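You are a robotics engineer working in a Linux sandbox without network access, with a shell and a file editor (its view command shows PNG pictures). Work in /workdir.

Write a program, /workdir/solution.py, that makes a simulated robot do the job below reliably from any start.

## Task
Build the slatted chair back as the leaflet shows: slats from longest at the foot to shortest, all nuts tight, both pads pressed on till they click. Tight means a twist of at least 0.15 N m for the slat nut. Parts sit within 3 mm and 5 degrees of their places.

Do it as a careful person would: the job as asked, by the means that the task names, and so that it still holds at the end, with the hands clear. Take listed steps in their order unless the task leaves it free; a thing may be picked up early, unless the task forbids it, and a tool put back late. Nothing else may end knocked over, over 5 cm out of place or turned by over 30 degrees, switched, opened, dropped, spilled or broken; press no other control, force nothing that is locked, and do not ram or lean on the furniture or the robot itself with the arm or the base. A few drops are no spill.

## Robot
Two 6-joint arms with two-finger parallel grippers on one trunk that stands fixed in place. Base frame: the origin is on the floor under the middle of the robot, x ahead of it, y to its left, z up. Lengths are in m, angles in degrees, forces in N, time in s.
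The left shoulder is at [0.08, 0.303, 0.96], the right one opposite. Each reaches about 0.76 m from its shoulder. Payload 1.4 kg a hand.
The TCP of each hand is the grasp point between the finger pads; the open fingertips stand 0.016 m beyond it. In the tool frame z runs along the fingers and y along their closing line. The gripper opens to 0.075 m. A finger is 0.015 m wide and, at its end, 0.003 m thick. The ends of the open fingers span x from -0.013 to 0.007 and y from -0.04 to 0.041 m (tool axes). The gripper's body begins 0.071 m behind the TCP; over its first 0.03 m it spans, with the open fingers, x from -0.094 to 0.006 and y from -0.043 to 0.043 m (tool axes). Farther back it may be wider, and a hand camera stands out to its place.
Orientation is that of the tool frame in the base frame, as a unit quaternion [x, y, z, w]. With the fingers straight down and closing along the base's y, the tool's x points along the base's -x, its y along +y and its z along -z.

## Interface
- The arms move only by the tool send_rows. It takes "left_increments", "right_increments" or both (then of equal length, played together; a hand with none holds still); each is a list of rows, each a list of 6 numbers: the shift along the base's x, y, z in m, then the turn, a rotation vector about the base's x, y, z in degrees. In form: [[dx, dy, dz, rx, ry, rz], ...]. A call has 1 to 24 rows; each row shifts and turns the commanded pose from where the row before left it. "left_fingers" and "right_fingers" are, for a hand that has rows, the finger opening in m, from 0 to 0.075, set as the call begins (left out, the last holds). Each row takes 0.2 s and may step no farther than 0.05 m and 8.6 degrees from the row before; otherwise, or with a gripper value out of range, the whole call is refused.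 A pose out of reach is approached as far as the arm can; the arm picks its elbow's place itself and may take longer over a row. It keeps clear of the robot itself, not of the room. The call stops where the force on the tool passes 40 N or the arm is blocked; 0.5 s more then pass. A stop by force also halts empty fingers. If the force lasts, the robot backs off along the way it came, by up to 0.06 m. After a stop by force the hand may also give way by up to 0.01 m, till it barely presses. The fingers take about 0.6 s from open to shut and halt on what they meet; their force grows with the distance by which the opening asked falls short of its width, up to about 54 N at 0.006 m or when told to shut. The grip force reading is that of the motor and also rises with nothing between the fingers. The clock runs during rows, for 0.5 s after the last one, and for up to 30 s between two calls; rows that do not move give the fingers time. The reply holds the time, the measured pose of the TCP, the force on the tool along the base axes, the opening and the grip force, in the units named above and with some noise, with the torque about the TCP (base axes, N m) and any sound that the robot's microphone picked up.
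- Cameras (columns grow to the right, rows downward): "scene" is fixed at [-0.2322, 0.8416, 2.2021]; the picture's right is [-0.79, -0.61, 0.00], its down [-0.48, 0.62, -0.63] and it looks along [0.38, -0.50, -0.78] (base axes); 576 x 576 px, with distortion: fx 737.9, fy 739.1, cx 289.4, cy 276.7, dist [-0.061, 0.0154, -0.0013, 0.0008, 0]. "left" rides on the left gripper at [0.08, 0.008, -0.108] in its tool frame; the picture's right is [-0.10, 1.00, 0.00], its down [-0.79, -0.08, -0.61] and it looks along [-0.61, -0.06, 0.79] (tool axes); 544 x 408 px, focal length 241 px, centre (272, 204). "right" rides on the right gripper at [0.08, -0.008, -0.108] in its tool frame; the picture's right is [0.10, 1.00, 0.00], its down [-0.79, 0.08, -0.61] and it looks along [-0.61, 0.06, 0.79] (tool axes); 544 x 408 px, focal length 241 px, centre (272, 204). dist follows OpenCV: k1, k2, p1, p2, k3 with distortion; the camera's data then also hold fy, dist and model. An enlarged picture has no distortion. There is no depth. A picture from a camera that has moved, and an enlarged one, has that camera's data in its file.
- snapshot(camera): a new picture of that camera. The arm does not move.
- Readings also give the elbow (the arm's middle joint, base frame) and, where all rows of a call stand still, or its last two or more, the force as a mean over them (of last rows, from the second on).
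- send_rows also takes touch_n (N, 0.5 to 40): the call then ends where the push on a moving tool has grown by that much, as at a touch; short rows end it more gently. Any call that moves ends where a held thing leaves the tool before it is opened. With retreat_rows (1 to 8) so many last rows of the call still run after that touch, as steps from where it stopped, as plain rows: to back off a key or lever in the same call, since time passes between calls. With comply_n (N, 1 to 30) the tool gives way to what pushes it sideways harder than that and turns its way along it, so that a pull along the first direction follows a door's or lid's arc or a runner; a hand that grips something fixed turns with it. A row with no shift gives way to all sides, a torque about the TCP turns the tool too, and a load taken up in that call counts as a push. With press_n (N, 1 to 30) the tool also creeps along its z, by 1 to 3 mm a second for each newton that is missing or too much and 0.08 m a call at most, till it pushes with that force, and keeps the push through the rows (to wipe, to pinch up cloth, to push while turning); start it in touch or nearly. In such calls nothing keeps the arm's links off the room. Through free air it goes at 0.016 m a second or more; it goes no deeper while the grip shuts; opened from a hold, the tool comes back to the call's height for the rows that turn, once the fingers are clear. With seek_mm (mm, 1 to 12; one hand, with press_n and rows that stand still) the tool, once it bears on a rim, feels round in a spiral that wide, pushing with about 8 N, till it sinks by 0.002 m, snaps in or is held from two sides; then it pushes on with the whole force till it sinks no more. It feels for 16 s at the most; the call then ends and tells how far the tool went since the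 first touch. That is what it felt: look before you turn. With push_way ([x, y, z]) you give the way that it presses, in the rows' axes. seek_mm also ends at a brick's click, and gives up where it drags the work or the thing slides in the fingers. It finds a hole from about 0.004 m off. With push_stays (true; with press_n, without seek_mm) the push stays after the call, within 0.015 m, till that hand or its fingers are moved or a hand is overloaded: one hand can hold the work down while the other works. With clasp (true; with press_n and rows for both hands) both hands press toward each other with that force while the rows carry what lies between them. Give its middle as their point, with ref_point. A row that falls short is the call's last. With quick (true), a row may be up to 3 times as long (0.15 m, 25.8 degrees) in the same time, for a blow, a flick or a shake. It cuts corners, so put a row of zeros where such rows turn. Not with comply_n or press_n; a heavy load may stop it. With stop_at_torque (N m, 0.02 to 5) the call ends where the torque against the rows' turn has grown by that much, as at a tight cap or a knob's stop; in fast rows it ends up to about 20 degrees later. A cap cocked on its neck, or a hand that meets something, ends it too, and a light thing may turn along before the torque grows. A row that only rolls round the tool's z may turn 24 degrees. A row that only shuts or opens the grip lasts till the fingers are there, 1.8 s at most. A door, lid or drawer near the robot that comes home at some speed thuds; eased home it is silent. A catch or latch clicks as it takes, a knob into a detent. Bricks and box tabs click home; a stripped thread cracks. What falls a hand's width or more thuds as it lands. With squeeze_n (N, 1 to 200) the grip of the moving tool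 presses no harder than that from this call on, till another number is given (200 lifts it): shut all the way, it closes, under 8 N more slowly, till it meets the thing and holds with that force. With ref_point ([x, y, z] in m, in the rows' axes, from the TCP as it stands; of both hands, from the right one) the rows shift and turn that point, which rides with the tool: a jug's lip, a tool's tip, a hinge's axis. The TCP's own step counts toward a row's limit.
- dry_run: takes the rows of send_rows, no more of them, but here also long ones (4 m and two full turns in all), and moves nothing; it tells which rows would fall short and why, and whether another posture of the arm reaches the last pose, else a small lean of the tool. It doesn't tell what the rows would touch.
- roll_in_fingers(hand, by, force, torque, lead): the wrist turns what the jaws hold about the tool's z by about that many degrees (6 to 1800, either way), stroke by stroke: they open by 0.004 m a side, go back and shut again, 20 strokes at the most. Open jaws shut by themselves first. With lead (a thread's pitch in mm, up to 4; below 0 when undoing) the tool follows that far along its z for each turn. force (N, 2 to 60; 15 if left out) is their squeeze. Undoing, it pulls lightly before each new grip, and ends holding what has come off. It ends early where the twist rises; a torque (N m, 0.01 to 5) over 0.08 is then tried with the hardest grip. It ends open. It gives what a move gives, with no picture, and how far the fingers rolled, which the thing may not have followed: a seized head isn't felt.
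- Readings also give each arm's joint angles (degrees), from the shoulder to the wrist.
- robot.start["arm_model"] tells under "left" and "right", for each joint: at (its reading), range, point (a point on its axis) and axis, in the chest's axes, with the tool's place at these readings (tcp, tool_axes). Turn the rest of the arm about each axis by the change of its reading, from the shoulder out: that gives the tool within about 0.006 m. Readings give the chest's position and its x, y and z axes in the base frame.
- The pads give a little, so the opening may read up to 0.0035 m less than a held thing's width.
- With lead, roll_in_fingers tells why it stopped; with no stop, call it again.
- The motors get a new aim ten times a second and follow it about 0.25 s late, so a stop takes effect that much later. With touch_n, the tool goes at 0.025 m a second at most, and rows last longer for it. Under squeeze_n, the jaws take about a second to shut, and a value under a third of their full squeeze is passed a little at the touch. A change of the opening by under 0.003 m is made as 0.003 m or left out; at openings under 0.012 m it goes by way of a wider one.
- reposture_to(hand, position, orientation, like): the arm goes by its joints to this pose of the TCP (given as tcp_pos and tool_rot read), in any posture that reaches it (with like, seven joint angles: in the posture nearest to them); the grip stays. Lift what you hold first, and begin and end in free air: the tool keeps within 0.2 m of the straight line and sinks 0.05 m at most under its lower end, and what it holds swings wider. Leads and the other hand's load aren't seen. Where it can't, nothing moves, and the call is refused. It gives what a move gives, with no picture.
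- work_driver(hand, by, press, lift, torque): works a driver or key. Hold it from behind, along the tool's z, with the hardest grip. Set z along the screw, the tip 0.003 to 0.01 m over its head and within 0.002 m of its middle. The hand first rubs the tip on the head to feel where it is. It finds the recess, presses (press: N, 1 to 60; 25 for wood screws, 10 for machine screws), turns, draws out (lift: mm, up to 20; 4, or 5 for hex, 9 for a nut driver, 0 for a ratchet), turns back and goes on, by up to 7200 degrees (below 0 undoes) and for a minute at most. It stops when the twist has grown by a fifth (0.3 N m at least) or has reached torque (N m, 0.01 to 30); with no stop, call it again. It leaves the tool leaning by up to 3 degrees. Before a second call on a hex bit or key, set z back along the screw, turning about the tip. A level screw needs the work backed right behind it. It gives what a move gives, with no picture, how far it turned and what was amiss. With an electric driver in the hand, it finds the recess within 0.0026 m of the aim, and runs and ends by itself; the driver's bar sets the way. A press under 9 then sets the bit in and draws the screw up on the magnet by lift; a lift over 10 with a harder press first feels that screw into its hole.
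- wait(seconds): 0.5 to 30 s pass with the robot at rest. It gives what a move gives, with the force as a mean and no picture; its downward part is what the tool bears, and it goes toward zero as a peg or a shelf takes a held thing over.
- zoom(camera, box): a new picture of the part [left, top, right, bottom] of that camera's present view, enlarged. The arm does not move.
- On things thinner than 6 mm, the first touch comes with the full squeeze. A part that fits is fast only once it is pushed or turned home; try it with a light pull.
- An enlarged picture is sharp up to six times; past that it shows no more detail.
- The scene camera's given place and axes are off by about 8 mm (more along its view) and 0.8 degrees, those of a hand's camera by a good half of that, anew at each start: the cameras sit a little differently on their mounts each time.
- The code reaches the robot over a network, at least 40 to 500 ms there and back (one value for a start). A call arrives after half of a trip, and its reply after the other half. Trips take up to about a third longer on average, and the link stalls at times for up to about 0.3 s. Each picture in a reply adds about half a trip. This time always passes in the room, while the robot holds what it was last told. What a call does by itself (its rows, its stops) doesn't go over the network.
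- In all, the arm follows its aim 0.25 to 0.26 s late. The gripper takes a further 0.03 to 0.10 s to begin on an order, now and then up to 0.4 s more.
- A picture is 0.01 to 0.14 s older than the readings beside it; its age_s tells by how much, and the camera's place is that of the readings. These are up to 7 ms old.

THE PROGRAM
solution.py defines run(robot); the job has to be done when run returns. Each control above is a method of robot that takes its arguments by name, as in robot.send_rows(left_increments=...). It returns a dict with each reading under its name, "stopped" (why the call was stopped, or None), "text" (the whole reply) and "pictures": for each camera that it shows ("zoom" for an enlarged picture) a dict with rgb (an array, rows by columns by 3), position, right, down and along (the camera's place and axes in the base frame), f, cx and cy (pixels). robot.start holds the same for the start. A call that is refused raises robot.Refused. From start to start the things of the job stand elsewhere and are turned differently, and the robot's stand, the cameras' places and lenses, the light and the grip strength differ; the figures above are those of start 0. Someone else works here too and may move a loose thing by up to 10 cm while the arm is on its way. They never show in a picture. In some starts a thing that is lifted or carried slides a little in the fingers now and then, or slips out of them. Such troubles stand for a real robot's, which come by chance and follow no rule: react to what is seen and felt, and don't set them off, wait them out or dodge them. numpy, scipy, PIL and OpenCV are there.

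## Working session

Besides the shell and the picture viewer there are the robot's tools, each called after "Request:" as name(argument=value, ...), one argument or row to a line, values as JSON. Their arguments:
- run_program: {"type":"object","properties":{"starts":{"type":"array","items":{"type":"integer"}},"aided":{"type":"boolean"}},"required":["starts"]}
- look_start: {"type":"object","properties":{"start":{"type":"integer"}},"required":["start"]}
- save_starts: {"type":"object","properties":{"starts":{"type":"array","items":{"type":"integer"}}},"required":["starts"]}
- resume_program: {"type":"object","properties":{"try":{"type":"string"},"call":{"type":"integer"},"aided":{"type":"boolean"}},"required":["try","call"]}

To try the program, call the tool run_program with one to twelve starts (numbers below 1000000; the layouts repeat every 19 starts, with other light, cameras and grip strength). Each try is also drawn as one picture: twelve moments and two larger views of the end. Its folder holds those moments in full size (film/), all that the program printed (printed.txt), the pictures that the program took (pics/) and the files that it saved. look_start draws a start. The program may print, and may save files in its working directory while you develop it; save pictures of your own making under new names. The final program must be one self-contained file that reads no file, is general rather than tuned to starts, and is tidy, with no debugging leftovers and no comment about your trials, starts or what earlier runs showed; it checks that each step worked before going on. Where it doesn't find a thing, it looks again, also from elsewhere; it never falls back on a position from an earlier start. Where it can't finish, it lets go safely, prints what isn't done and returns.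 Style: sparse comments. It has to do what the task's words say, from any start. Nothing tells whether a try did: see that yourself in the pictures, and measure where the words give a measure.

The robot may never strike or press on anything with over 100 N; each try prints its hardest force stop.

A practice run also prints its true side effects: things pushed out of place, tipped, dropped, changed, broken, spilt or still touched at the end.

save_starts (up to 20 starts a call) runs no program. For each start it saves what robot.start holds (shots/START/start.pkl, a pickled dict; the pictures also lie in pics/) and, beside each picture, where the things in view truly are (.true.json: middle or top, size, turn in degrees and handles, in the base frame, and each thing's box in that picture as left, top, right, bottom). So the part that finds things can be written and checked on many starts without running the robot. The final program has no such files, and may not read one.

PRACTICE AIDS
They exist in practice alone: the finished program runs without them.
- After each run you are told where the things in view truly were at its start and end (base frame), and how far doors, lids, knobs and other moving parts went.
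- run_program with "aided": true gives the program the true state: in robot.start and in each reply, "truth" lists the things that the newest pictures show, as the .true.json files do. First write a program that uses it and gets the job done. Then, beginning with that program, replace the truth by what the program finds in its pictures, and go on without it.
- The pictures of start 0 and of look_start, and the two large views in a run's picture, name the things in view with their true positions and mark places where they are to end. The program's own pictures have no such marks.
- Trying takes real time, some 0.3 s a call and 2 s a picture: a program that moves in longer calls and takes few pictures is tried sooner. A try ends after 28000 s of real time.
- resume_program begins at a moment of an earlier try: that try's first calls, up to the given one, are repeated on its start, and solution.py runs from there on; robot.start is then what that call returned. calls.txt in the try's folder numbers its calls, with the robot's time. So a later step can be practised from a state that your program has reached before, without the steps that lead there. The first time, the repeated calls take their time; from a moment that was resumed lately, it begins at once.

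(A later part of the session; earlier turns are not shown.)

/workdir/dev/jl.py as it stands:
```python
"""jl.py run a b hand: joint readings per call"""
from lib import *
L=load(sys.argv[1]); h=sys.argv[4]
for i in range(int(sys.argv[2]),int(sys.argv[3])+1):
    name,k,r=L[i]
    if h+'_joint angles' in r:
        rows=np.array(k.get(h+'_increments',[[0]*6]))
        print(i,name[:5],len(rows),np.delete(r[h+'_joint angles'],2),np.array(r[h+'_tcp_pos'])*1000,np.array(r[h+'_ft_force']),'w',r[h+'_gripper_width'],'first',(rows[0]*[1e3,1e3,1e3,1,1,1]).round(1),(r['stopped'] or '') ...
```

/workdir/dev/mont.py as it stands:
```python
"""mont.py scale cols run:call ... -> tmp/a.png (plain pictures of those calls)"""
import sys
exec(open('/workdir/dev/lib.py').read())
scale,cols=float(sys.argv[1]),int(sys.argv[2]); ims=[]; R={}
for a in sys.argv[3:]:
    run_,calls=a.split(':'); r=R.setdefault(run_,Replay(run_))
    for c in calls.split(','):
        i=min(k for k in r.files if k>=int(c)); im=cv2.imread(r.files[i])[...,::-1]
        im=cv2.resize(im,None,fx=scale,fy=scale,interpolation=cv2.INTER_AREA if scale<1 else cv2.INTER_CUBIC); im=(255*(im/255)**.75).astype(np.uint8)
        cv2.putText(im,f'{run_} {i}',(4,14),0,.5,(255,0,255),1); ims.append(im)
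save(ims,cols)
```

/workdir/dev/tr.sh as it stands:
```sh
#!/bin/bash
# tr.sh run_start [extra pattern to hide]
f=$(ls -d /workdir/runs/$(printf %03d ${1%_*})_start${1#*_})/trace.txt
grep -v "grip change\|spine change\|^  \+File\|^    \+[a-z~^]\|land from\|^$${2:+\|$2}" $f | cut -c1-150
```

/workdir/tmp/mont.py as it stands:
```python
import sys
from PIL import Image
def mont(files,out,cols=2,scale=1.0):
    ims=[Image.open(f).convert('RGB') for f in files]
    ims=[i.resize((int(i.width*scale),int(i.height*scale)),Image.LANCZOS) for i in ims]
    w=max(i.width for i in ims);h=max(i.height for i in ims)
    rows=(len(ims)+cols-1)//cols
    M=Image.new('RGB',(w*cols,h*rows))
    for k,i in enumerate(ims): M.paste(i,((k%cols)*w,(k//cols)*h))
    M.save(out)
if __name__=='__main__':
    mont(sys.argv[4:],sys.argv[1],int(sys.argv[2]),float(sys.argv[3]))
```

```bash
cd /workdir; python3 dev/jl.py 35_0 415 419 right | cut -c1-190; dev/tr.sh 35_0 | sed -n '/^ 486/,$p' | cut -c1-190 | head -24; python3 - <<'E'
import glob,numpy as np
np.set_printoptions(precision=2,suppress=True,linewidth=200)
for d in sorted(glob.glob('/workdir/runs/035_*')):
    sts=[eval(l,{'inf':1e999,'nan':0}) for l in open(d+'/checkpoints.txt')]
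    s=[s for s in sts if s['name'] in('nut 1','medium slat')][-1]
    print(d[-7:],*[f"b{np.degrees(a['bias'][1])} l{np.degrees(a['lag'][1])}" for a in s['arms']])
E
```

```text
415 send_ 5 [-23.7  62.5  51.6  63.8  91.2 -69. ] [ 495.2 -540.4  797. ] [ 0.7 -0.4  0. ] w 0.041 first [-0.7  0.9 -2.4  0.1 -0.2 -0.1] 
416 send_ 7 [-23.8  63.9  52.9  60.7  91.2 -69.1] [ 497.3 -541.6  779.1] [-0.1 -0.4  1. ] w 0.041 first [ 1.9 -0.9  2.7  0.  -0.2 -0.2] 
417 send_ 6 [-23.8  64.2  52.2  61.   91.2 -69. ] [ 498.4 -542.   780.2] [ 0.6 -0.2  1.2] w 0.041 first [ 4.2 -0.4  7.8  0.5 -0.7 -0.6] 
418 send_ 3 [-23.8  64.9  52.3  61.   91.1 -69.1] [ 496.  -541.2  773.7] [-0.6 -0.6  0.7] w 0.041 first [-2.7  1.2 -7.1  0.3  0.8 -0. ] 
419 send_ 2 [-23.8  65.7  52.1  61.1  91.2 -69. ] [ 494.4 -540.   768.1] [ 0.  -0.6  1.6] w 0.0251 first [0. 0. 0. 0. 0. 0.] 
 486  917.0 sight: part at [ 1.68 -0.06  6.19  0.72  0.96]
 496  932.9 landed    [-0.18  0.28  1.13  0.45  1.78 -0.41] pulses 9 [-0.67 -1.04  1.92]
 497  935.4 pushed: miss [ 0.42  0.41  6.53  0.73  0.5  -0.12] force [1.63 1.56 3.  ]
 499  935.4 sight: part at [-0.33  0.96 -2.82  1.41 -1.03]
 501  941.0 pushed: miss [ 1.61  0.17  2.93  0.18 -0.36 -0.09] force [0.26 0.1  1.08]
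 503  941.0 sight: part at [ 2.27 -0.15  7.31 -0.38 -0.34]
 506  947.8 landed    [-0.01  0.17  1.37  0.46  0.3  -0.72] pulses 2 [-1.31 -1.22  2.  ]
 507  950.1 pushed: miss [ 0.63  1.71  7.75  0.5   0.2  -0.57] force [1.27 2.12 7.52]
 509  950.1 sight: part at [ 0.37  2.03 -0.83 -1.11  0.73]
 511  955.8 pushed: miss [ 1.84  0.86  2.14  0.23 -0.3  -0.18] force [ 0.25 -0.03  0.39]
 513  955.8 sight: part at [ 2.08  0.59  6.01 -0.38 -0.19]
 519  966.3 landed    [ 0.38  0.6   1.95  0.35  0.27 -0.52] pulses 5 [-0.23 -0.35  0.67]
 520  968.8 pushed: miss [ 0.77  1.61  7.85  0.46 -0.11 -0.29] force [0.77 2.23 8.28]
 522  968.8 sight: part at [ 0.57  2.58 -0.34  0.26 -1.08]
 524  974.5 pushed: miss [ 1.44  0.98  2.25  0.26 -0.35  0.03] force [-0.27  0.02  0.85]
 526  974.5 sight: part at [1.53 1.14 5.52 0.27 0.46]
 528  979.7 landed    [-0.06  0.5   0.19 -0.02  0.2   0.45] pulses 1 [-0.75 -0.71  0.83]
 529  982.1 pushed: miss [ 0.35  0.93  5.29  0.27 -0.11  0.13] force [0.76 1.06 5.52]
 531  982.1 sight: part at [ 0.2   1.23 -3.59  0.28 -0.58]
 536  993.1 recognise nut 0.79 n 318 [335.53 -19.47 787.44] yaw -94.4 slope 6.0 moved [ 0.56  0.46  1.85  5.85 -0.86 -2.76]
 536  993.1 sits True [ 1.24  0.48  7.    5.85 -0.86 -2.76]
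 541 1007.5 pushed: miss [-0.23  0.43  0.48  0.21 -0.29  0.14] force [-0.26  0.03  0.86]
 571 1046.3 twist right by 224/224 w 23.4 from [0.1 1.5 0.4] T 29 29 13 16 13 12 27 29 27 10 12 8 8 5 7 4 -1 2 5 4 3 3 1 4 6 6 6 0 0 [5. 2. 2.] [(0.76
 574 1054.4 TROUBLE in see_spine : the spine is not where it was
_start0 b[-0.26 -0.22  0.04 -0.35  0.02 -0.23] l[0.2  1.13 0.72 0.45 0.5  0.49] b[ 0.33 -0.39 -0.34  0.45  0.07  0.21] l[0.16 1.05 0.66 0.56 0.69 0.45]
_start1 b[-0.01 -0.07 -0.03  0.14  0.07 -0.01] l[0.19 0.75 0.45 0.55 0.62 0.57] b[ 0.22  0.17 -0.31 -0.08 -0.01  0.18] l[0.14 0.78 0.71 0.52 0.6  0.37]
start12 b[-0.26 -0.33  0.16 -0.12 -0.03 -0.18] l[0.1  1.06 0.7  0.7  0.59 0.41] b[-0.04 -0.15  0.03  0.15 -0.04 -0.14] l[0.16 0.99 0.77 0.63 0.5  0.49]
start14 b[ 0.07  0.03 -0.31  0.28 -0.12  0.1 ] l[0.26 0.95 0.62 0.5  0.4  0.64] b[ 0.19 -0.45  0.28  0.22  0.08  0.22] l[0.15 1.01 0.62 0.65 0.57 0.41]
start16 b[ 0.07 -0.19 -0.16 -0.01  0.22  0.28] l[0.18 0.94 0.63 0.48 0.35 0.52] b[-0.14 -0.    0.   -0.05  0.08  0.16] l[0.28 1.21 0.63 0.65 0.47 0.63]
_start2 b[-0.18 -0.21 -0.3   0.21 -0.06  0.03] l[0.13 0.91 0.66 0.44 0.55 0.5 ] b[ 0.14 -0.1   0.11 -0.11  0.11  0.13] l[0.21 1.18 0.76 0.67 0.65 0.53]
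start24 b[-0.23 -0.04 -0.22  0.06 -0.08 -0.13] l[0.18 0.99 0.74 0.66 0.57 0.61] b[-0.   -0.13 -0.06  0.1   0.04  0.  ] l[0.15 1.09 0.66 0.5  0.47 0.5 ]
_start3 b[-0.03 -0.16  0.23  0.01  0.07 -0.07] l[0.4  1.14 0.77 0.7  0.5  0.71] b[ 0.1  -0.45  0.1   0.05  0.08  0.09] l[0.19 1.02 0.54 0.47 0.47 0.58]
start37 b[ 0.08  0.2  -0.31  0.04  0.17  0.11] l[0.13 1.04 0.7  0.68 0.44 0.6 ] b[ 0.21 -0.21  0.26 -0.26  0.18  0.12] l[0.24 1.   0.6  0.51 0.44 0.57]
_start6 b[-0.03 -0.06 -0.33  0.04 -0.02 -0.01] l[0.13 1.11 0.7  0.48 0.56 0.49] b[ 0.03 -0.15 -0.24  0.39 -0.03  0.02] l[0.21 1.03 0.67 0.47 0.57 0.53]
_start7 b[-0.13 -0.34  0.35 -0.4   0.05  0.06] l[0.14 0.9  0.68 0.56 0.69 0.62] b[ 0.33 -0.   -0.12 -0.02  0.11  0.36] l[0.17 1.06 0.69 0.51 0.51 0.5 ]
_start8 b[-0.06  0.   -0.23 -0.07  0.02  0.02] l[0.25 1.07 0.54 0.5  0.58 0.45] b[ 0.13  0.04 -0.17  0.22  0.14  0.29] l[0.14 0.99 0.53 0.61 0.44 0.53]
```

```bash
cd /workdir; grep -m1 twist runs/035_start0/trace.txt | cut -c150-; python3 dev/jl.py 35_0 541 573 right | cut -c1-150 | awk 'NR<14 || NR%3==0'; dev/tr.sh 35_0 | sed -n '/^ 574/,$p' | cut -c1-150 | head -24; python3 dev/mont.py .8 3 35_0:530,531,536,539,574,578
```

```text
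64, -90.0), (0.784, 137.0)]
541 send_ 6 [  51.3   35.2  100.8   41.3   90.1 -107.7] [349.7  -6.3 801.9] [0.5 0.1 0.5] w 0.037 first [-0.1  0.1 -4.9 -0.   0.  -0.1] 
542 send_ 1 [  51.2   35.2  100.8   41.2   90.  -108.3] [350.   -5.1 801.9] [-0.7 -1.6  3.1] w 0.0249 first [0. 0. 0. 0. 0. 0.] 
543 send_ 1 [ 51.4  36.1  98.9  41.7  89.2 -98.1] [348.6  -4.6 802.2] [-1.3 -2.7  3. ] w 0.0255 first [  0.2   0.   -0.2   0.2   0.1 -12. ] 
544 send_ 1 [ 51.5  36.5  98.1  41.9  89.1 -93.9] [347.9  -3.9 802.3] [-2.7 -1.9  3.4] w 0.0255 first [-0.7  0.  -0.1  0.   0.1 -4.2] 
545 send_ 1 [ 51.8  37.   97.2  42.2  89.  -89.2] [346.8  -2.3 802.6] [-2.5 -0.7  4.1] w 0.0251 first [-0.3  0.3 -0.1  0.1  0.  -3.9] 
546 send_ 1 [ 51.8  37.7  95.9  42.9  89.  -85.2] [346.7  -1.8 802.7] [-2.  -1.   2.8] w 0.0251 first [ 0.1 -0.  -0.1  0.1  0.  -4. ] 
547 send_ 1 [ 51.8  38.   95.2  42.9  88.7 -81.2] [346.1  -0.9 802.8] [-2.1  0.3  2.3] w 0.0245 first [ 0.1 -0.  -0.1  0.1  0.  -4. ] 
548 send_ 1 [ 51.8  38.6  94.1  43.3  88.7 -77.1] [345.8   0.2 803. ] [-2.9  0.2  3.5] w 0.0243 first [ 0.1 -0.1 -0.1  0.1  0.  -4. ] 
549 send_ 1 [ 51.8  39.1  93.1  43.7  88.7 -73.8] [345.3   0.7 803.1] [-2.3 -1.6  2.7] w 0.0241 first [-0.  -0.  -0.1  0.1  0.  -4. ] 
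550 send_ 1 [ 51.8  39.7  91.9  44.4  88.7 -70.6] [345.5   1.3 803.1] [-1.6 -1.2  2.9] w 0.0241 first [ 0.1 -0.1 -0.1  0.1  0.  -4. ] 
551 send_ 1 [ 51.7  40.   91.4  44.2  88.8 -66.4] [345.6   2.2 803.8] [-2.1 -0.8  2.9] w 0.0239 first [ 0.4 -0.4 -0.1  0.  -0.  -4. ] 
552 send_ 1 [ 51.5  40.6  90.1  44.5  88.8 -61.4] [346.3   3.3 804.1] [-2.4 -0.4  3.5] w 0.0238 first [ 0.6 -0.2 -0.1  0.1 -0.  -4.1] 
553 send_ 1 [ 51.4  41.3  88.8  45.2  88.9 -57.7] [346.6   4.1 804.2] [-2.2 -0.4  3. ] w 0.0238 first [ 0.4 -0.7 -0.1  0.   0.  -4.1] 
555 send_ 1 [ 50.8  42.1  87.3  45.3  88.9 -50.1] [348.    5.3 804.3] [-2.  -0.9  2.9] w 0.0238 first [-0.  -0.  -0.1  0.1  0.1 -4. ] 
558 send_ 1 [ 49.8  43.5  84.7  46.1  89.  -38.7] [350.9   5.9 803.9] [-1.7 -0.2  2.7] w 0.0236 first [ 0.1 -0.1 -0.1  0.1  0.  -4. ] 
561 send_ 1 [ 48.7  44.5  82.9  46.5  89.7 -27.8] [353.5   4.9 803.8] [-1.9  0.6  4.5] w 0.0236 first [ 0.2  0.  -0.1  0.1 -0.  -4. ] 
564 send_ 1 [ 47.5  45.1  81.8  46.8  90.4 -16.7] [356.    3.  803.5] [-1.2  0.7  2.9] w 0.0236 first [ 0.  -0.1 -0.1  0.1  0.  -4. ] 
567 send_ 1 [41.4 45.7 81.9 46.4 92.  35.1] [368.5  -1.4 798.8] [5.  1.4 4.7] w 0.0234 first [ -0.1  -0.5  -0.3   0.3   0.1 -20. ] 
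570 send_ 1 [38.6 39.4 95.5 39.2 92.8 93.6] [374.8  -3.5 792.6] [4.8 2.  1.1] w 0.0232 first [ -0.2   0.1   0.2   0.4   0.  -20. ] 
573 send_ 15 [  51.2   34.3   99.5   42.6   88.9 -107.4] [350.4  -1.  812.3] [ 0.9  2.2 -0.8] w 0.0384 first [ 2.1  2.1  9.5  1.4 -1.4  0. ] 
 574 1054.4 TROUBLE in see_spine : the spine is not where it was
 574 1054.4 recover
 580 1071.7 look right [ 332.13 -109.13] from [ 245.85 -154.86  914.66] yaw -0.7 slope 22.1
 580 1071.7 ===== nut 1
 583 1075.9 recognise nut none at [318.08 -19.69 784.67] yaw -88.4 slope 0.7 best 0.39
 586 1081.6 recognise nut none at [318.96 -21.13 784.76] yaw -88.5 slope 0.3 best 0.48
 590 1090.2 TROUBLE in see_spine : the spine is not where it was
 590 1090.2 recover
 594 1102.9 look right [ 321.08 -109.49] from [ 236.12 -155.35  916.96] yaw -1.4 slope 22.3
 594 1102.9 ===== nut 1
 597 1107.3 recognise nut none at [318.29 -19.67 784.84] yaw -88.4 slope 0.8 best 0.40
 600 1113.0 recognise nut none at [318.98 -20.67 785.13] yaw -88.5 slope 0.3 best 0.49
 604 1121.6 TROUBLE in see_spine : the spine is not where it was
 604 1121.6 recover
 608 1134.0 look right [ 321.2  -108.99] from [ 234.21 -155.96  913.98] yaw -1.3 slope 21.9
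 608 1134.0 ===== nut 1
 611 1138.4 recognise nut none at [318.39 -19.93 784.74] yaw -88.4 slope 0.7 best 0.43
 614 1144.2 recognise nut none at [318.99 -20.66 784.83] yaw -88.5 slope 0.3 best 0.48
 618 1152.8 TROUBLE in see_spine : the spine is not where it was
 618 1152.8 recover
 622 1165.0 look right [ 321.27 -109.  ] from [ 235.24 -154.76  914.49] yaw -1.3 slope 22.1
 622 1165.0 ===== nut 1
 625 1169.4 recognise nut none at [318.32 -19.92 784.44] yaw -88.4 slope 0.6 best 0.41
 628 1175.1 recognise nut none at [318.99 -20.81 784.99] yaw -88.5 slope 0.4 best 0.49
```

View /workdir/tmp/a.png

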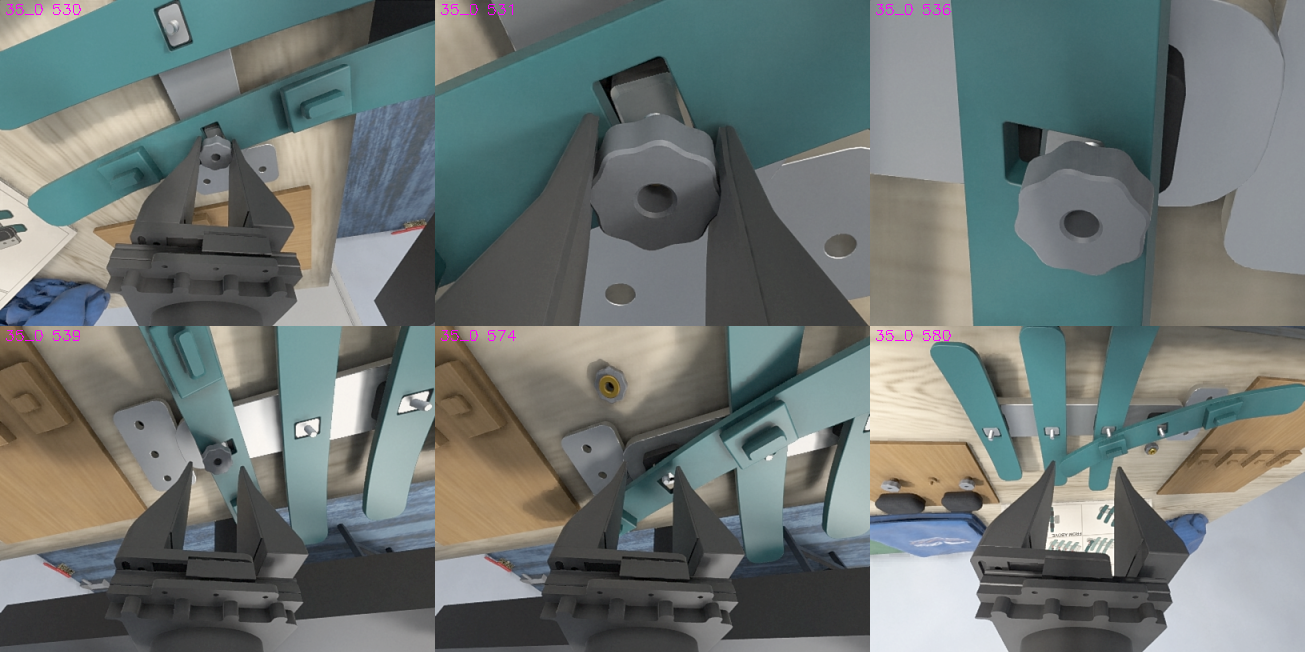

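```bash
cd /workdir && wc -l src/*.py && cat src/a_math.py src/b_shapes.py
```

```text
   86 src/a_math.py
  226 src/b_shapes.py
  230 src/c_vision.py
  273 src/d_arm.py
  204 src/e_parts.py
  176 src/f_job.py
  498 src/g_job.py
 1693 total
import contextlib
import itertools
import re
from dataclasses import dataclass

import cv2
import numpy as np
from scipy.spatial import ConvexHull
from scipy.spatial.transform import Rotation

MM = 1e-3
DEG = np.pi / 180
UP = np.array([0., 0., 1.])


def rot(v):
    return cv2.Rodrigues(np.array(v, float))[0]


def rotvec(R):
    return Rotation.from_matrix(R).as_rotvec()


def unit(v):
    return v / (np.linalg.norm(v, axis=-1, keepdims=True) + 1e-12)


def pose(R=np.eye(3), p=(0, 0, 0)):
    T = np.eye(4)
    T[:3, :3], T[:3, 3] = R, p
    return T


def shift(x=0, y=0, z=0):
    return pose(p=np.array([x, y, z]) * MM)


def turn(x=0, y=0, z=0):
    return pose(rot(np.array([x, y, z]) * DEG))


def inv(T):
    return pose(T[:3, :3].T, -T[:3, :3].T @ T[:3, 3])


def move(T, P):
    return P @ T[:3, :3].T + T[:3, 3]


def nudge(T, x):
    """T shifted by x[:3] and turned about its own origin by x[3:], both in the parent's axes."""
    return pose(rot(x[3:6]) @ T[:3, :3], T[:3, 3] + x[:3])


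def gap(A, B):
    """The nudge that takes B to A."""
    return np.r_[A[:3, 3] - B[:3, 3], rotvec(A[:3, :3] @ B[:3, :3].T)]


def norm(v):
    return float(np.linalg.norm(v))


def heading(T):
    return np.arctan2(T[1, 0] - T[0, 1], T[0, 0] + T[1, 1]) / DEG


def slope(T):
    return np.arccos(np.clip(T[2, 2], -1, 1)) / DEG


def level(T):
    return pose(p=T[:3, 3]) @ turn(z=heading(T))


def down(yaw=0, tilt=0, lean=0):
    """Fingers down; tilt swings their tips forward, lean along the closing line."""
    return turn(z=yaw) @ turn(x=lean) @ turn(y=180 - tilt)


def spread(R, mm, deg):
    """Covariance of a pose from its deviations along the axes R."""
    B = np.kron(np.eye(2), R[:3, :3])
    return B @ np.diag(np.r_[np.ones(3) * mm * MM, np.ones(3) * deg * DEG] ** 2) @ B.T


def ring(w, h, r, z, at=(0, 0), n=5):
    """A rounded rectangle, anticlockwise."""
    a = (np.arange(4)[:, None] + np.linspace(0, 1, n)).ravel() * np.pi / 2
    corners = np.repeat([[1, 1], [-1, 1], [-1, -1], [1, -1]], n, 0) * [w / 2 - r, h / 2 - r]
    return np.c_[corners + r * np.c_[np.cos(a), np.sin(a)] + at, np.full(4 * n, z)]


def circle(r, z, at=(0, 0), n=20, lobes=0):
    a = np.arange(n) * 2 * np.pi / n
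    r = r - lobes * np.cos(8 * a)
    return np.c_[r * np.cos(a) + at[0], r * np.sin(a) + at[1], np.full(n, z)]


class Shape:
    """The edges of a thing and the convex solids that hide them; built in mm, kept in m."""
    NONE, OUTLINE, CREASE, FAINT, CORNER = range(5)

    def __init__(self, step):
        self.step, self.rows, self.solids, self.corners, self.holes = step, [], [], [], []

    def edge(self, a, b, n1, n2, kind, through=-1, step=None):
        n = max(1, int(norm(b - a) / (step or self.step) + .3))
        for t in (np.arange(n) + .5) / n:
            self.rows.append(np.r_[(a + t * (b - a)) * MM, unit(b - a), n1, n2, kind, through])

    def loft(self, rings, kinds, sides=True, step=None, solid=True):
        R = np.array(rings, float)
        E = np.roll(R, -1, 1) - R
        N = unit(np.cross(E[:-1] + E[1:], R[1:] - R[:-1]))
        for i, kind in enumerate(kinds):
            for j in range(R.shape[1] if kind else 0):
                below = N[i - 1, j] if i else UP if kind == self.CORNER else -UP
                self.edge(R[i, j], R[i, j] + E[i, j], N[i, j] if i < len(N) else UP, below, kind, step=step)
        for i, j in np.ndindex(N.shape[:2] if sides else 0):
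            if norm(R[i + 1, j] - R[i, j]) > 3:
                self.edge(R[i, j], R[i + 1, j], N[i, j], N[i, j - 1], self.OUTLINE)
        if solid:
            self.solid(R.reshape(-1, 3))

    def solid(self, points):
        self.corners.append(points * MM)
        self.solids.append(np.unique(ConvexHull(points * MM).equations.round(6), axis=0))

    def hole(self, top, bottom=None):
        N = unit(np.cross(UP, np.roll(top, -1, 0) - top))
        for j in range(len(top)):
            self.edge(top[j - 1], top[j], UP, N[j - 1], self.CREASE, -2)
            if bottom is not None:
                self.edge(bottom[j - 1], bottom[j], N[j - 1], -UP, self.OUTLINE, len(self.holes))
        if bottom is not None:
            self.holes.append((top * MM, N, bottom[0, 2] * MM))

    def finish(self, inside=(), outside=(), brass=np.zeros((0, 3))):
        """inside and outside are groups of points that have, and have not, the thing's colour."""
        A = np.array(self.rows)
        self.P, self.D, self.N1, self.N2 = A[:, :3], A[:, 3:6], A[:, 6:9], A[:, 9:12]
        self.kind, self.through, self.brass = A[:, 12], A[:, 13], brass * MM
        self.probes = [(np.array(group) * MM, wanted) for groups, wanted in ((inside, 1), (outside, 0)) for group in groups]
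        return self

    def hides(self, eye, P, grow=-.3):
        hidden = np.zeros(len(P), bool)
        for planes in self.solids:
            rate = (eye - P) @ planes[:, :3].T
            t = (grow * MM - P @ planes[:, :3].T - planes[:, 3]) / np.where(np.abs(rate) < 1e-9, 1e-9, rate)
            hidden |= np.where(rate < -1e-9, t, 0).max(1).clip(0) < np.where(rate >= -1e-9, t, 1).min(1).clip(None, 1)
        for hole in self.holes:
            hidden &= ~(self.through_hole(hole, eye, P, grow / 2) & self.through_hole(hole, eye, P, grow / 2, True))
        return hidden

    @staticmethod
    def through_hole(hole, eye, P, margin, lower=False):
        """Whether the rays from P to the eye pass the hole's upper or lower mouth."""
        top, N, bottom = hole
        rise = np.maximum((bottom if lower else top[0, 2]) - P[:, 2:], 0)
        mouth = P + (eye - P) * rise / (eye - P)[:, 2:]
        return ((mouth[:, None] - top) * N).sum(2).min(1) > margin * MM

    def touches(self, P, grow):
        return any(((P @ planes[:, :3].T + planes[:, 3]).max(1) < grow * MM).any() for planes in self.solids)

    def lowest(self, T):
        return move(T, self.P)[:, 2].min()

    def visible(self, eye):
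        ray = unit(eye - self.P)
        a, b = (ray * self.N1).sum(1), (ray * self.N2).sum(1)
        seen = np.where(self.kind == self.CORNER, np.minimum(a, b) > .05,
                        (a * b < 0) | ((self.kind != self.OUTLINE) & (np.minimum(a, b) > 0)))
        plain = np.where(seen & (self.through == -1))[0]
        seen[plain] = ~self.hides(eye, self.P[plain])
        for k, hole in enumerate(self.holes):
            i = np.where(seen & (self.through == k))[0]
            seen[i] = self.through_hole(hole, eye, self.P[i], .5)
        return seen


class Group:
    """Several shapes, each with its pose, seen as one."""

    def __init__(self, members):
        self.members = members
        self.P = np.vstack([move(T, shape.P) for shape, T in members])
        self.D = np.vstack([shape.D @ T[:3, :3].T for shape, T in members])
        self.kind = np.concatenate([shape.kind for shape, _ in members])
        self.owner = np.concatenate([np.full(len(shape.P), k) for k, (shape, _) in enumerate(members)])

    def visible(self, eye):
        seen = np.concatenate([shape.visible(move(inv(T), eye)) for shape, T in self.members])
        for k, (shape, T) in enumerate(self.members):
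            i = np.where(seen & (self.owner != k))[0]
            seen[i] = ~shape.hides(move(inv(T), eye), move(inv(T), self.P[i]), .5)
        return seen


POSTS = -88.5 + 80 * np.arange(4)
BAR_TOP, POST_TOP, STUD_TOP, FOOT_TOP = 16, 35.2, 49.3, 10
BUFFER_HEIGHT, SLAT_HEIGHT, KEY_FOOT, KEY_TOP, KEY_AT = 12, 6.6, 18.3, 28, 75


def spine_shape():
    s = Shape(2)
    s.loft([ring(309.8, 56.3, 20, z, (26.6, 0), 7) for z in (0, BAR_TOP)], [s.NONE, s.CREASE], False, 4)
    s.loft([ring(56, 100.3, 10, z, (-153.5, 0)) for z in (0, FOOT_TOP)], [s.NONE, s.CREASE], False, 4)
    for y in (-33, 0, 33):
        s.hole(circle(4.35, FOOT_TOP, (-158.5, y), 10))
    for x in POSTS:
        s.loft([ring(19.8, 13.8, 2, BAR_TOP, (x, 0), 3), ring(19.8, 13.8, 2, POST_TOP - 1, (x, 0), 3),
                ring(17.8, 11.8, 1, POST_TOP, (x, 0), 3)], [s.CORNER, s.CREASE, s.CREASE])
        s.loft([circle(r, z, (x, 0), 12) for r, z in ((2.73, POST_TOP), (2.73, STUD_TOP - 1), (1.83, STUD_TOP))],
               [s.NONE, s.OUTLINE, s.CREASE])
    inside = [(x, 20, BAR_TOP) for x in POSTS + [40, 40, 40, 22]] + [(x, 41, FOOT_TOP) for x in (-172, -136)] + [(174, 6, BAR_TOP)]
    outside = [(x, 42, 8) for x in POSTS + 40] + [(194, 8, 8), (-194, 30, 5), (-153, 63, 5), (-113, 44, 5)]
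    return s.finish(*([np.vstack([points, np.array(points) * [1, -1, 1]])] for points in (inside, outside)))


def buffer_shape():
    s = Shape(1.5)
    s.loft([ring(36 - 2 * inset, 32 - 2 * inset, 5 - inset, z) for inset, z in ((.5, 0), (0, .5), (0, 11.5), (.5, 12))],
           [s.OUTLINE, s.OUTLINE, s.CREASE, s.CREASE])
    s.hole(ring(21.4, 15.4, 1, 11.5, n=2), ring(21.4, 15.4, 1, .5, n=2))
    return s.finish([ring(29, 24, 6, 12, n=3)], [ring(54, 50, 16, 6, n=3)])


def nut_shape():
    s = Shape(1.5)
    s.loft([circle(r, z, n=48, lobes=.63) for r, z in ((12.03, 4.1), (12.58, 4.7), (12.58, 13.45), (12.03, 14))],
           [s.CREASE] * 4, False, solid=False)
    s.loft([circle(13.2, z, n=16)[1::2] for z in (4.7, 13.45)], [s.NONE, s.NONE], solid=False)
    s.loft([circle(r, z) for r, z in ((7.5, 0), (8, .5), (8, 4.1))], [s.OUTLINE, s.CREASE, s.CORNER])
    s.solid(np.vstack([circle(12, z) for z in (4.3, 13.4)]))
    s.hole(circle(3.93, 14, n=14))
    s.hole(circle(3.44, 13.4, n=14))
    return s.finish([circle(8.5, 11.5, n=12)], [circle(22, 9, n=12)], circle(8, 1.3))


def pad_shape():
    s = Shape(2.5)
    s.loft([ring(69 - 2 * inset, 49 - 2 * inset, 15 - inset, z) for inset, z in ((1, 0), (0, 1), (0, 12.5))],
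           [s.OUTLINE, s.OUTLINE, s.NONE])
    dome = [(10.3 * (1 - np.cos(a)), 18.5 + 10.5 * np.sin(a)) for a in np.radians([0, 25, 50, 70, 90])]
    s.loft([ring(73.6 - 2 * inset, 52.5 - 2 * inset, 17.3 - .95 * inset, z) for inset, z in [(.5, 12.5), (0, 15.2)] + dome],
           [s.FAINT] + [s.OUTLINE] * 6)
    return s.finish([np.vstack([ring(58, 38, 14, 26, n=3), circle(5, 29, n=6)])], [ring(100, 78, 30, 14, n=3)])


def bow(x):
    """How far a slat has risen at x from its middle."""
    return 15.3 * (np.maximum(np.abs(x) - 31, 0) / 100) ** 2


def slat_shape(length, keys):
    s, end = Shape(4), length / 2 - 12.8
    quarter = np.array([(x, 20) for x in np.linspace(0, end, 9)[:-1]]
                       + [(end + 12.8 * np.sin(a), 7.2 + 12.8 * np.cos(a)) for a in np.linspace(0, np.pi / 2, 5)])
    half = np.vstack([quarter, quarter[:0:-1] * [1, -1]])
    rim = np.vstack([half, -half])[::-1]
    rim = np.c_[rim, bow(rim[:, 0])]
    for a, b in zip(rim, np.roll(rim, -1, 0)):
        x = (a[0] + b[0]) / 2
        out, top = unit(np.cross(b - a, UP)), unit(np.array([bow(x - .5) - bow(x + .5), 0, 1]))
        s.edge(a + SLAT_HEIGHT * UP, b + SLAT_HEIGHT * UP, top, out, s.CREASE, -2)
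        s.edge(a, b, out, -top, s.OUTLINE, -2)
    for low, high in itertools.pairwise(np.array([-1, -.55, -.2, .2, .55, 1]) * length / 2):
        s.solid(np.array([(x, y, bow(x) + z) for x in (low, high) for y in (-20, 20) for z in (0, SLAT_HEIGHT)]))
    s.step = 1.5
    s.hole(ring(15, 20.9, 1, SLAT_HEIGHT, n=2), ring(15, 20.9, 1, 0, n=2))
    for x in keys:
        s.loft([ring(39.2, 31.7, 2, z, (x, 0), 2) for z in (5, KEY_FOOT)], [s.NONE, s.CREASE], False)
        s.loft([ring(23.8, 10, 1.5, KEY_FOOT, (x, 0), 2), ring(23.8, 10, 1.5, KEY_TOP - 1.5, (x, 0), 2),
                ring(20.8, 7, 1, KEY_TOP, (x, 0), 2)], [s.CORNER, s.CREASE, s.CREASE])

    def across(x, z):
        return [(x, y, bow(x) + z) for y in (-6, 0, 6)]
    body = [(x, y, bow(x) + SLAT_HEIGHT) for x in (-110, -45, -20, 20, 45, 110) for y in (-14, 14) if abs(x) < end]
    return s.finish([body] + [across(way * (length / 2 - 6), SLAT_HEIGHT) for way in (-1, 1)],
                    [circle(3, SLAT_HEIGHT, n=4)] + [across(way * (length / 2 + 7), 3) for way in (-1, 1)])


def finger_pieces(width):
    """The convex pieces of both fingers in the tool frame, each as two rings."""
    sections = ((-71, -60, 11, 3, 31), (-45, -50, 11, 3, 17.9), (-14.4, -29.2, 8.1, 0, 6.9), (16, -6, 6.1, 0, 2.74))
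    pieces = []
    for side in (-1, 1):
        rings = [np.array([(x, side * (width / 2 + y), z) for x, y in ((x0, y0), (x1, y0), (x1, y1), (x0, y1))])[::side]
                 for z, x0, x1, y0, y1 in sections]
        pieces += itertools.pairwise(rings)
    return pieces


def hand_points(width):
    """Points on the fingers, the body and the camera's case, in the tool frame."""
    rings = [a + t * (b - a) for a, b in finger_pieces(width) for t in np.linspace(0, 1, 9)]
    rings += [(r + np.roll(r, 1, 0)) / 2 for r in rings]
    hull = [(x, y, -71) for x in range(-94, 7, 10) for y in range(-44, 45, 11)]
    case = [(x, y, -92) for x in range(60, 101, 10) for y in range(-30, 31, 10)]
    return np.vstack(rings + [hull, case]) * MM


def fingers_shape(width):
    s = Shape(1.5)
    for k, rings in enumerate(finger_pieces(width)):
        s.loft(rings, [s.NONE, s.OUTLINE if k % 3 == 2 else s.NONE])
    return s.finish()
```

```bash
cd /workdir && cat src/c_vision.py
```

```text
def ramp(x, a, b):
    return np.clip((x - a) / (b - a), 0, 1)


class View:
    """One picture, with the camera's true pose as far as it is known."""

    def __init__(self, picture, arm):
        self.rgb = np.asarray(picture['rgb']).astype(np.float32)
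        self.f, self.centre = picture['f'], np.array([picture['cx'], picture['cy']]) - .5
        self.size = np.array(self.rgb.shape[1::-1])
        self.smooth = cv2.GaussianBlur(np.sqrt(self.rgb + 4), (0, 0), .8)
        self.T, self.q, self.play = arm.camera(), arm.q, arm.play
        self.cover(arm.eye, arm.width, arm.eye_doubt)
        self.sort_colours(arm.wood)

    def cover(self, eye, width, margin):
        """Mask the gripper's body and, unless margin is None, its fingers."""
        self.mask = np.zeros(self.rgb.shape[:2], np.uint8)
        for rings in finger_pieces(width) if margin is not None else []:
            outline = cv2.convexHull(self.project(move(inv(eye), np.vstack(rings) * MM)).round().astype(np.int32))
            cv2.fillConvexPoly(self.mask, outline, 1)
            cv2.polylines(self.mask, [outline], True, 1, int(2 * margin * self.f / 130 + 3))
        self.mask[max(0, int(self.centre[1] + .33 * self.f)):] = 1

    def sort_colours(self, wood):
        """Rate each pixel against the table's colour, which is about wood."""
        logs = np.log(cv2.GaussianBlur(self.rgb, (0, 0), .7) + 4)
        tint = np.dstack([logs[..., 2] - logs[..., 0], logs[..., 1] - logs[..., 0], logs[..., 1]])
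        bright = tint[(self.mask == 0) & (tint[..., 2] > np.percentile(tint[..., 2], 50))]
        for width in (.2, .1):
            like = bright[(np.abs(bright[:, :2] - wood[:2]) < width).all(1)]
            if len(like) > 3000:
                wood = np.median(like, 0)
        self.wood = wood
        cool, green, light = np.moveaxis(tint - wood, 2, 0)
        teal = ramp(green, .14, .22) * ramp(green - cool / 3, .05, .11) * ramp(cool - green, .45, .3) * ramp(cool - green, -.15, -.03)
        self.colour = {
            'teal': teal,
            'grey': ramp(cool, .1, .22) * ramp(green - .5 * cool, .2, .1) * ramp(cool, .75, .6) * ramp(light, -1, -.7) * (1 - teal),
            'black': ramp(light, -.6, -1.1) * ramp(cool, -.3, -.1) * ramp(green, .5, .35),
            'board': ramp(cool, -.18, -.3),
            'brass': ramp(cool, -.55, -.8),
            'table': ramp(np.abs(cool), .25, .15) * ramp(green, .2, .1) * ramp(light, -1.8, -1.4)}

    def project(self, P):
        return self.f * P[..., :2] / np.maximum(P[..., 2:], 1e-3) + self.centre

    def free(self, uv, margin=3):
        inside = ((uv >= margin) & (uv < self.size - 1 - margin)).all(-1)
        ij = np.clip(uv, 0, self.size - 1).round().astype(int)
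        return inside & (self.mask[ij[..., 1], ij[..., 0]] == 0)

    def shows(self, P):
        """Whether the world points P are all in sight, and from well above."""
        return self.free(self.project(move(inv(self.T), P))).all() and unit(self.T[:3, 3] - P.mean(0))[2] > .65

    def sample(self, uv, image=None):
        uv = uv.astype(np.float32)
        return cv2.remap(self.smooth if image is None else image, uv[..., 0], uv[..., 1], cv2.INTER_LINEAR,
                         borderMode=cv2.BORDER_REPLICATE)

    def probe(self, colour, P, known=()):
        """How much the world points P have this colour, known things aside, and which of them are in sight."""
        uv, image = self.project(move(inv(self.T), P)), self.colour[colour].copy()
        for shape, T in known:
            for corners in shape.corners:
                ahead = move(inv(self.T) @ T, corners)
                ahead[:, 2] = np.maximum(ahead[:, 2], .01)
                cv2.fillConvexPoly(image, cv2.convexHull(self.project(ahead).round().astype(np.int32)), 0)
        return self.sample(uv.reshape(-1, uv.shape[-2], 2), image).reshape(uv.shape[:-1]), self.free(uv, 1)

    @staticmethod
    def strength(step):
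        grey = step.mean(-1)
        return np.sqrt(grey ** 2 + 3 * ((step - grey[..., None]) ** 2).sum(-1))

    def steps_across(self, uv, normal, reach, keep=4):
        """The strongest steps in colour along each normal: their offsets in pixels and their strengths."""
        line = uv[:, None] + np.arange(-reach - 1, reach + 2)[:, None] * normal[:, None]
        along = normal[:, None, ::-1] * [1, -1]
        colours = sum(self.sample(line + t * along) for t in (-1.5, 0, 1.5)) / 3
        g = self.strength(colours[:, 2:] - colours[:, :-2]) * self.free(line[:, 1:-1], 1)
        before, here, after = g[:, :-2], g[:, 1:-1], g[:, 2:]
        peak = np.where((here >= before) & (here > after) & (before > 0) & (after > 0), here, 0)
        fine = np.clip(.5 * (before - after) / np.minimum(before - 2 * here + after, -1e-6), -.5, .5)
        k = np.argsort(-peak, 1)[:, :keep]
        return k + 1 - reach + np.take_along_axis(fine, k, 1), np.take_along_axis(peak, k, 1)

    def hidden(self, P, others, grow=1):
        hidden = np.zeros(len(P), bool)
        for shape, T in others:
            hidden[~hidden] = shape.hides(move(inv(T), self.T[:3, 3]), move(inv(T), P[~hidden]), grow)
        return hidden

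    def edges(self, shape, T, others=()):
        """The edge points in sight of a shape at T: their indices, pixels, normals and pixels per mm."""
        C = inv(self.T) @ T
        i = np.where(shape.visible(inv(C)[:3, 3]))[0]
        P = move(C, shape.P[i])
        uv, scale = self.project(P), self.f * MM / np.maximum(P[:, 2], .02)
        along = self.project(P + shape.D[i] @ C[:3, :3].T * MM) - uv
        ok = self.free(uv) & (P[:, 2] > .02) & (np.linalg.norm(along, axis=1) > .2 * scale)
        ok[ok] = ~self.hidden(move(T, shape.P[i[ok]]), others)
        return i[ok], uv[ok], unit(along[ok])[:, ::-1] * [1, -1], scale[ok]


@dataclass
class Fit:
    T: np.ndarray
    information: np.ndarray
    score: float
    count: int


def fit(views, shape, T, prior, others=(), reaches=(3, 2, 1)):
    """Lay a shape's edges onto the pictures, starting from the pose T, whose covariance is prior."""
    guess, weight = T, np.linalg.inv(prior)
    for reach in reaches:
        found = []
        for view in views:
            i, uv, normal, scale = view.edges(shape, T, others)
            if len(i) > 2:
                offset, g = view.steps_across(uv, normal, int(min(60, 3 + 1.3 * reach * scale.max())))
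                g = g ** 2 / (g ** 2 + .25 ** 2) * np.sqrt(g / (g.max(1, keepdims=True) + 1e-6))
                found.append((view, i, normal, (uv * normal).sum(1)[:, None] + offset, g, scale))
        if not found:
            return Fit(guess, np.zeros((6, 6)), 0, 0)
        for width in reach * np.array([.6, .5, .4, .35, .3, .25]):
            H, b, hits = np.zeros((6, 6)), np.zeros(6), []
            for view, i, normal, target, g, scale in found:
                world = move(T, shape.P[i])
                P = move(inv(view.T), world)
                miss = target - (view.project(P) * normal).sum(1)[:, None]
                w = g * np.exp(-.5 * (miss / np.hypot(width * scale, .6)[:, None]) ** 2)
                w /= w.sum(1, keepdims=True) + .15
                G = np.c_[normal, -(normal * P[:, :2]).sum(1) / P[:, 2]] * (view.f / P[:, 2:]) @ view.T[:3, :3].T
                J = np.c_[G, np.cross(world - T[:3, 3], G)]
                trust = .25 / (np.hypot(.15 * scale, .4) ** 2 + (.3 * width * scale) ** 2)
                H += (J.T * (trust * w.sum(1))) @ J
                b += J.T @ (trust * (w * miss).sum(1))
                hits.append(w.sum(1)[shape.kind[i] != Shape.FAINT])
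            T = nudge(T, np.linalg.solve(H + weight, b - weight @ gap(T, guess)))
    hits = np.concatenate(hits)
    return Fit(T, H, hits.sum() / max(len(hits), 1), len(hits))


def slide(view, shape, poses, reach, others=()):
    """Slide each pose across the picture by up to reach mm onto the edges there; best first."""
    found = []
    for T in poses:
        i, uv, normal, scale = view.edges(shape, T, others)
        if len(i) < 12:
            continue
        some = np.linspace(0, len(i) - 1, min(len(i), 160)).astype(int)
        scale = np.median(scale)
        pitch = max(1., .6 * scale, reach * scale / 16)
        span = int(reach * scale / pitch) + 1
        shifts = np.mgrid[-span:span + 1, -span:span + 1].reshape(2, -1).T * pitch
        uv, step = uv[some] + shifts[:, None], max(1.2, .8 * pitch) * normal[some]
        g = view.strength(view.sample(uv + step) - view.sample(uv - step)) ** 2
        score = np.where(view.free(uv, 1), g / (g + .8 ** 2), .2).mean(1)
        found.append((score.max(), pose(p=view.T[:3, :2] @ shifts[np.argmax(score)] * MM / scale) @ T))
    return [T for _, T in sorted(found, key=lambda entry: -entry[0])]


def colour_shares(view, kind, poses, others=()):
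    """For each pose and each group of probes, how well the colours agree; nan where the group is out of sight."""
    poses, shares = np.array(poses), []
    for points, wanted in kind.shape.probes:
        P = points @ poses[:, :3, :3].transpose(0, 2, 1) + poses[:, None, :3, 3]
        value, seen = view.probe(kind.colour, P)
        seen &= ~view.hidden(P.reshape(-1, 3), others).reshape(seen.shape)
        share = ((1 - np.abs(value - wanted)) * seen).sum(1) / np.maximum(seen.sum(1), 1)
        shares.append(np.where(seen.sum(1) > 1, share + .15 * (1 - wanted), np.nan))
    return np.array(shares).T


def colour_match(view, kind, T, others=(), unseen=.7):
    return np.nan_to_num(colour_shares(view, kind, [T], others), nan=unseen).min()


def colours_agree(views, kind, T, others, unseen):
    """Whether a part at T has its colours; one that is not flat also has to show its brass where it should."""
    if slope(T) < 15:
        return colour_match(views[0], kind, T, others, unseen) > .6
    brass = move(T, kind.shape.brass)
    brass = brass[~views[-1].hidden(brass, [(kind.shape, T), *others], -.3)]
    return (colour_shares(views[0], kind, [T], others)[0, 0] > .5
            and (len(brass) < 8 or views[-1].probe('brass', brass)[0].sum() > 1))


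def centred(view, kind, T):
    """Slide a slat over its patch of colour until its hole and its ends agree."""
    ray = (T - view.T)[:3, 3]
    poses = [pose(p=ray / ray[2] * rise * MM) @ T @ turn(z=yaw) for rise in (0, 6, -6, -13, -20) for yaw in (0, -3, 3)]
    shifts = [shift(along, across) for along in range(-60, 61, 3) for across in (-8, -4, 0, 4, 8)]
    poses = np.array([U @ S for U in poses for S in shifts])
    scores = np.nan_to_num(colour_shares(view, kind, poses)).sum(1)
    best = poses[scores > scores.max() - .05]
    return best[np.argmin(np.linalg.norm(best[:, :3, 3] - np.median(best[:, :3, 3], 0), axis=1))]


def patches(view, kind, table, most, known=()):
    """Poses on the table at which a patch of the right colour and outline lies."""
    cell = 2 if kind.size[0] < 100 else 3
    grid = np.mgrid[160:760:cell, -800:800:cell] * MM
    value, seen = view.probe(kind.colour, np.dstack([*grid, np.full(grid[0].shape, table + kind.middle * MM)]), known)
    value, seen = value * seen, seen.astype(np.float32)
    half = int(norm(kind.size) / 2 + 14) // cell
    x, y = np.mgrid[-half:half + 1, -half:half + 1] * cell
    scores, yaws = [], np.arange(0, min(kind.period, 180), 45 if kind.size[0] < 40 else 15 if kind.size[0] < 100 else 4)
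    for yaw in yaws * DEG:
        beyond = np.maximum(np.abs(x * np.cos(yaw) + y * np.sin(yaw)) - kind.size[0] / 2,
                            np.abs(y * np.cos(yaw) - x * np.sin(yaw)) - kind.size[1] / 2)
        means = []
        for zone in (beyond < -2, (beyond > 5) & (beyond < 13)):
            kernel = zone.astype(np.float32) / zone.sum()
            means.append(cv2.filter2D(value, -1, kernel) / np.maximum(cv2.filter2D(seen, -1, kernel), .7))
        scores.append(means[0] - means[1])
    reached = (np.hypot(grid[0] - .06, np.abs(grid[1]) - .3) < .64) & (grid[0] > .2)
    best, which, poses = np.max(scores, 0) * reached, np.argmax(scores, 0), []
    while len(poses) < most and best.max() > .25:
        i, j = np.unravel_index(np.argmax(best), best.shape)
        poses.append(pose(p=[*grid[:, i, j], table + kind.rest * MM]) @ turn(z=yaws[which[i, j]]))
        apart = move(inv(poses[-1]), np.dstack([*grid, grid[0]]))[..., :2] / MM
        best[(np.abs(apart) < .75 * np.array(kind.size)).all(2)] = 0
    return poses
```

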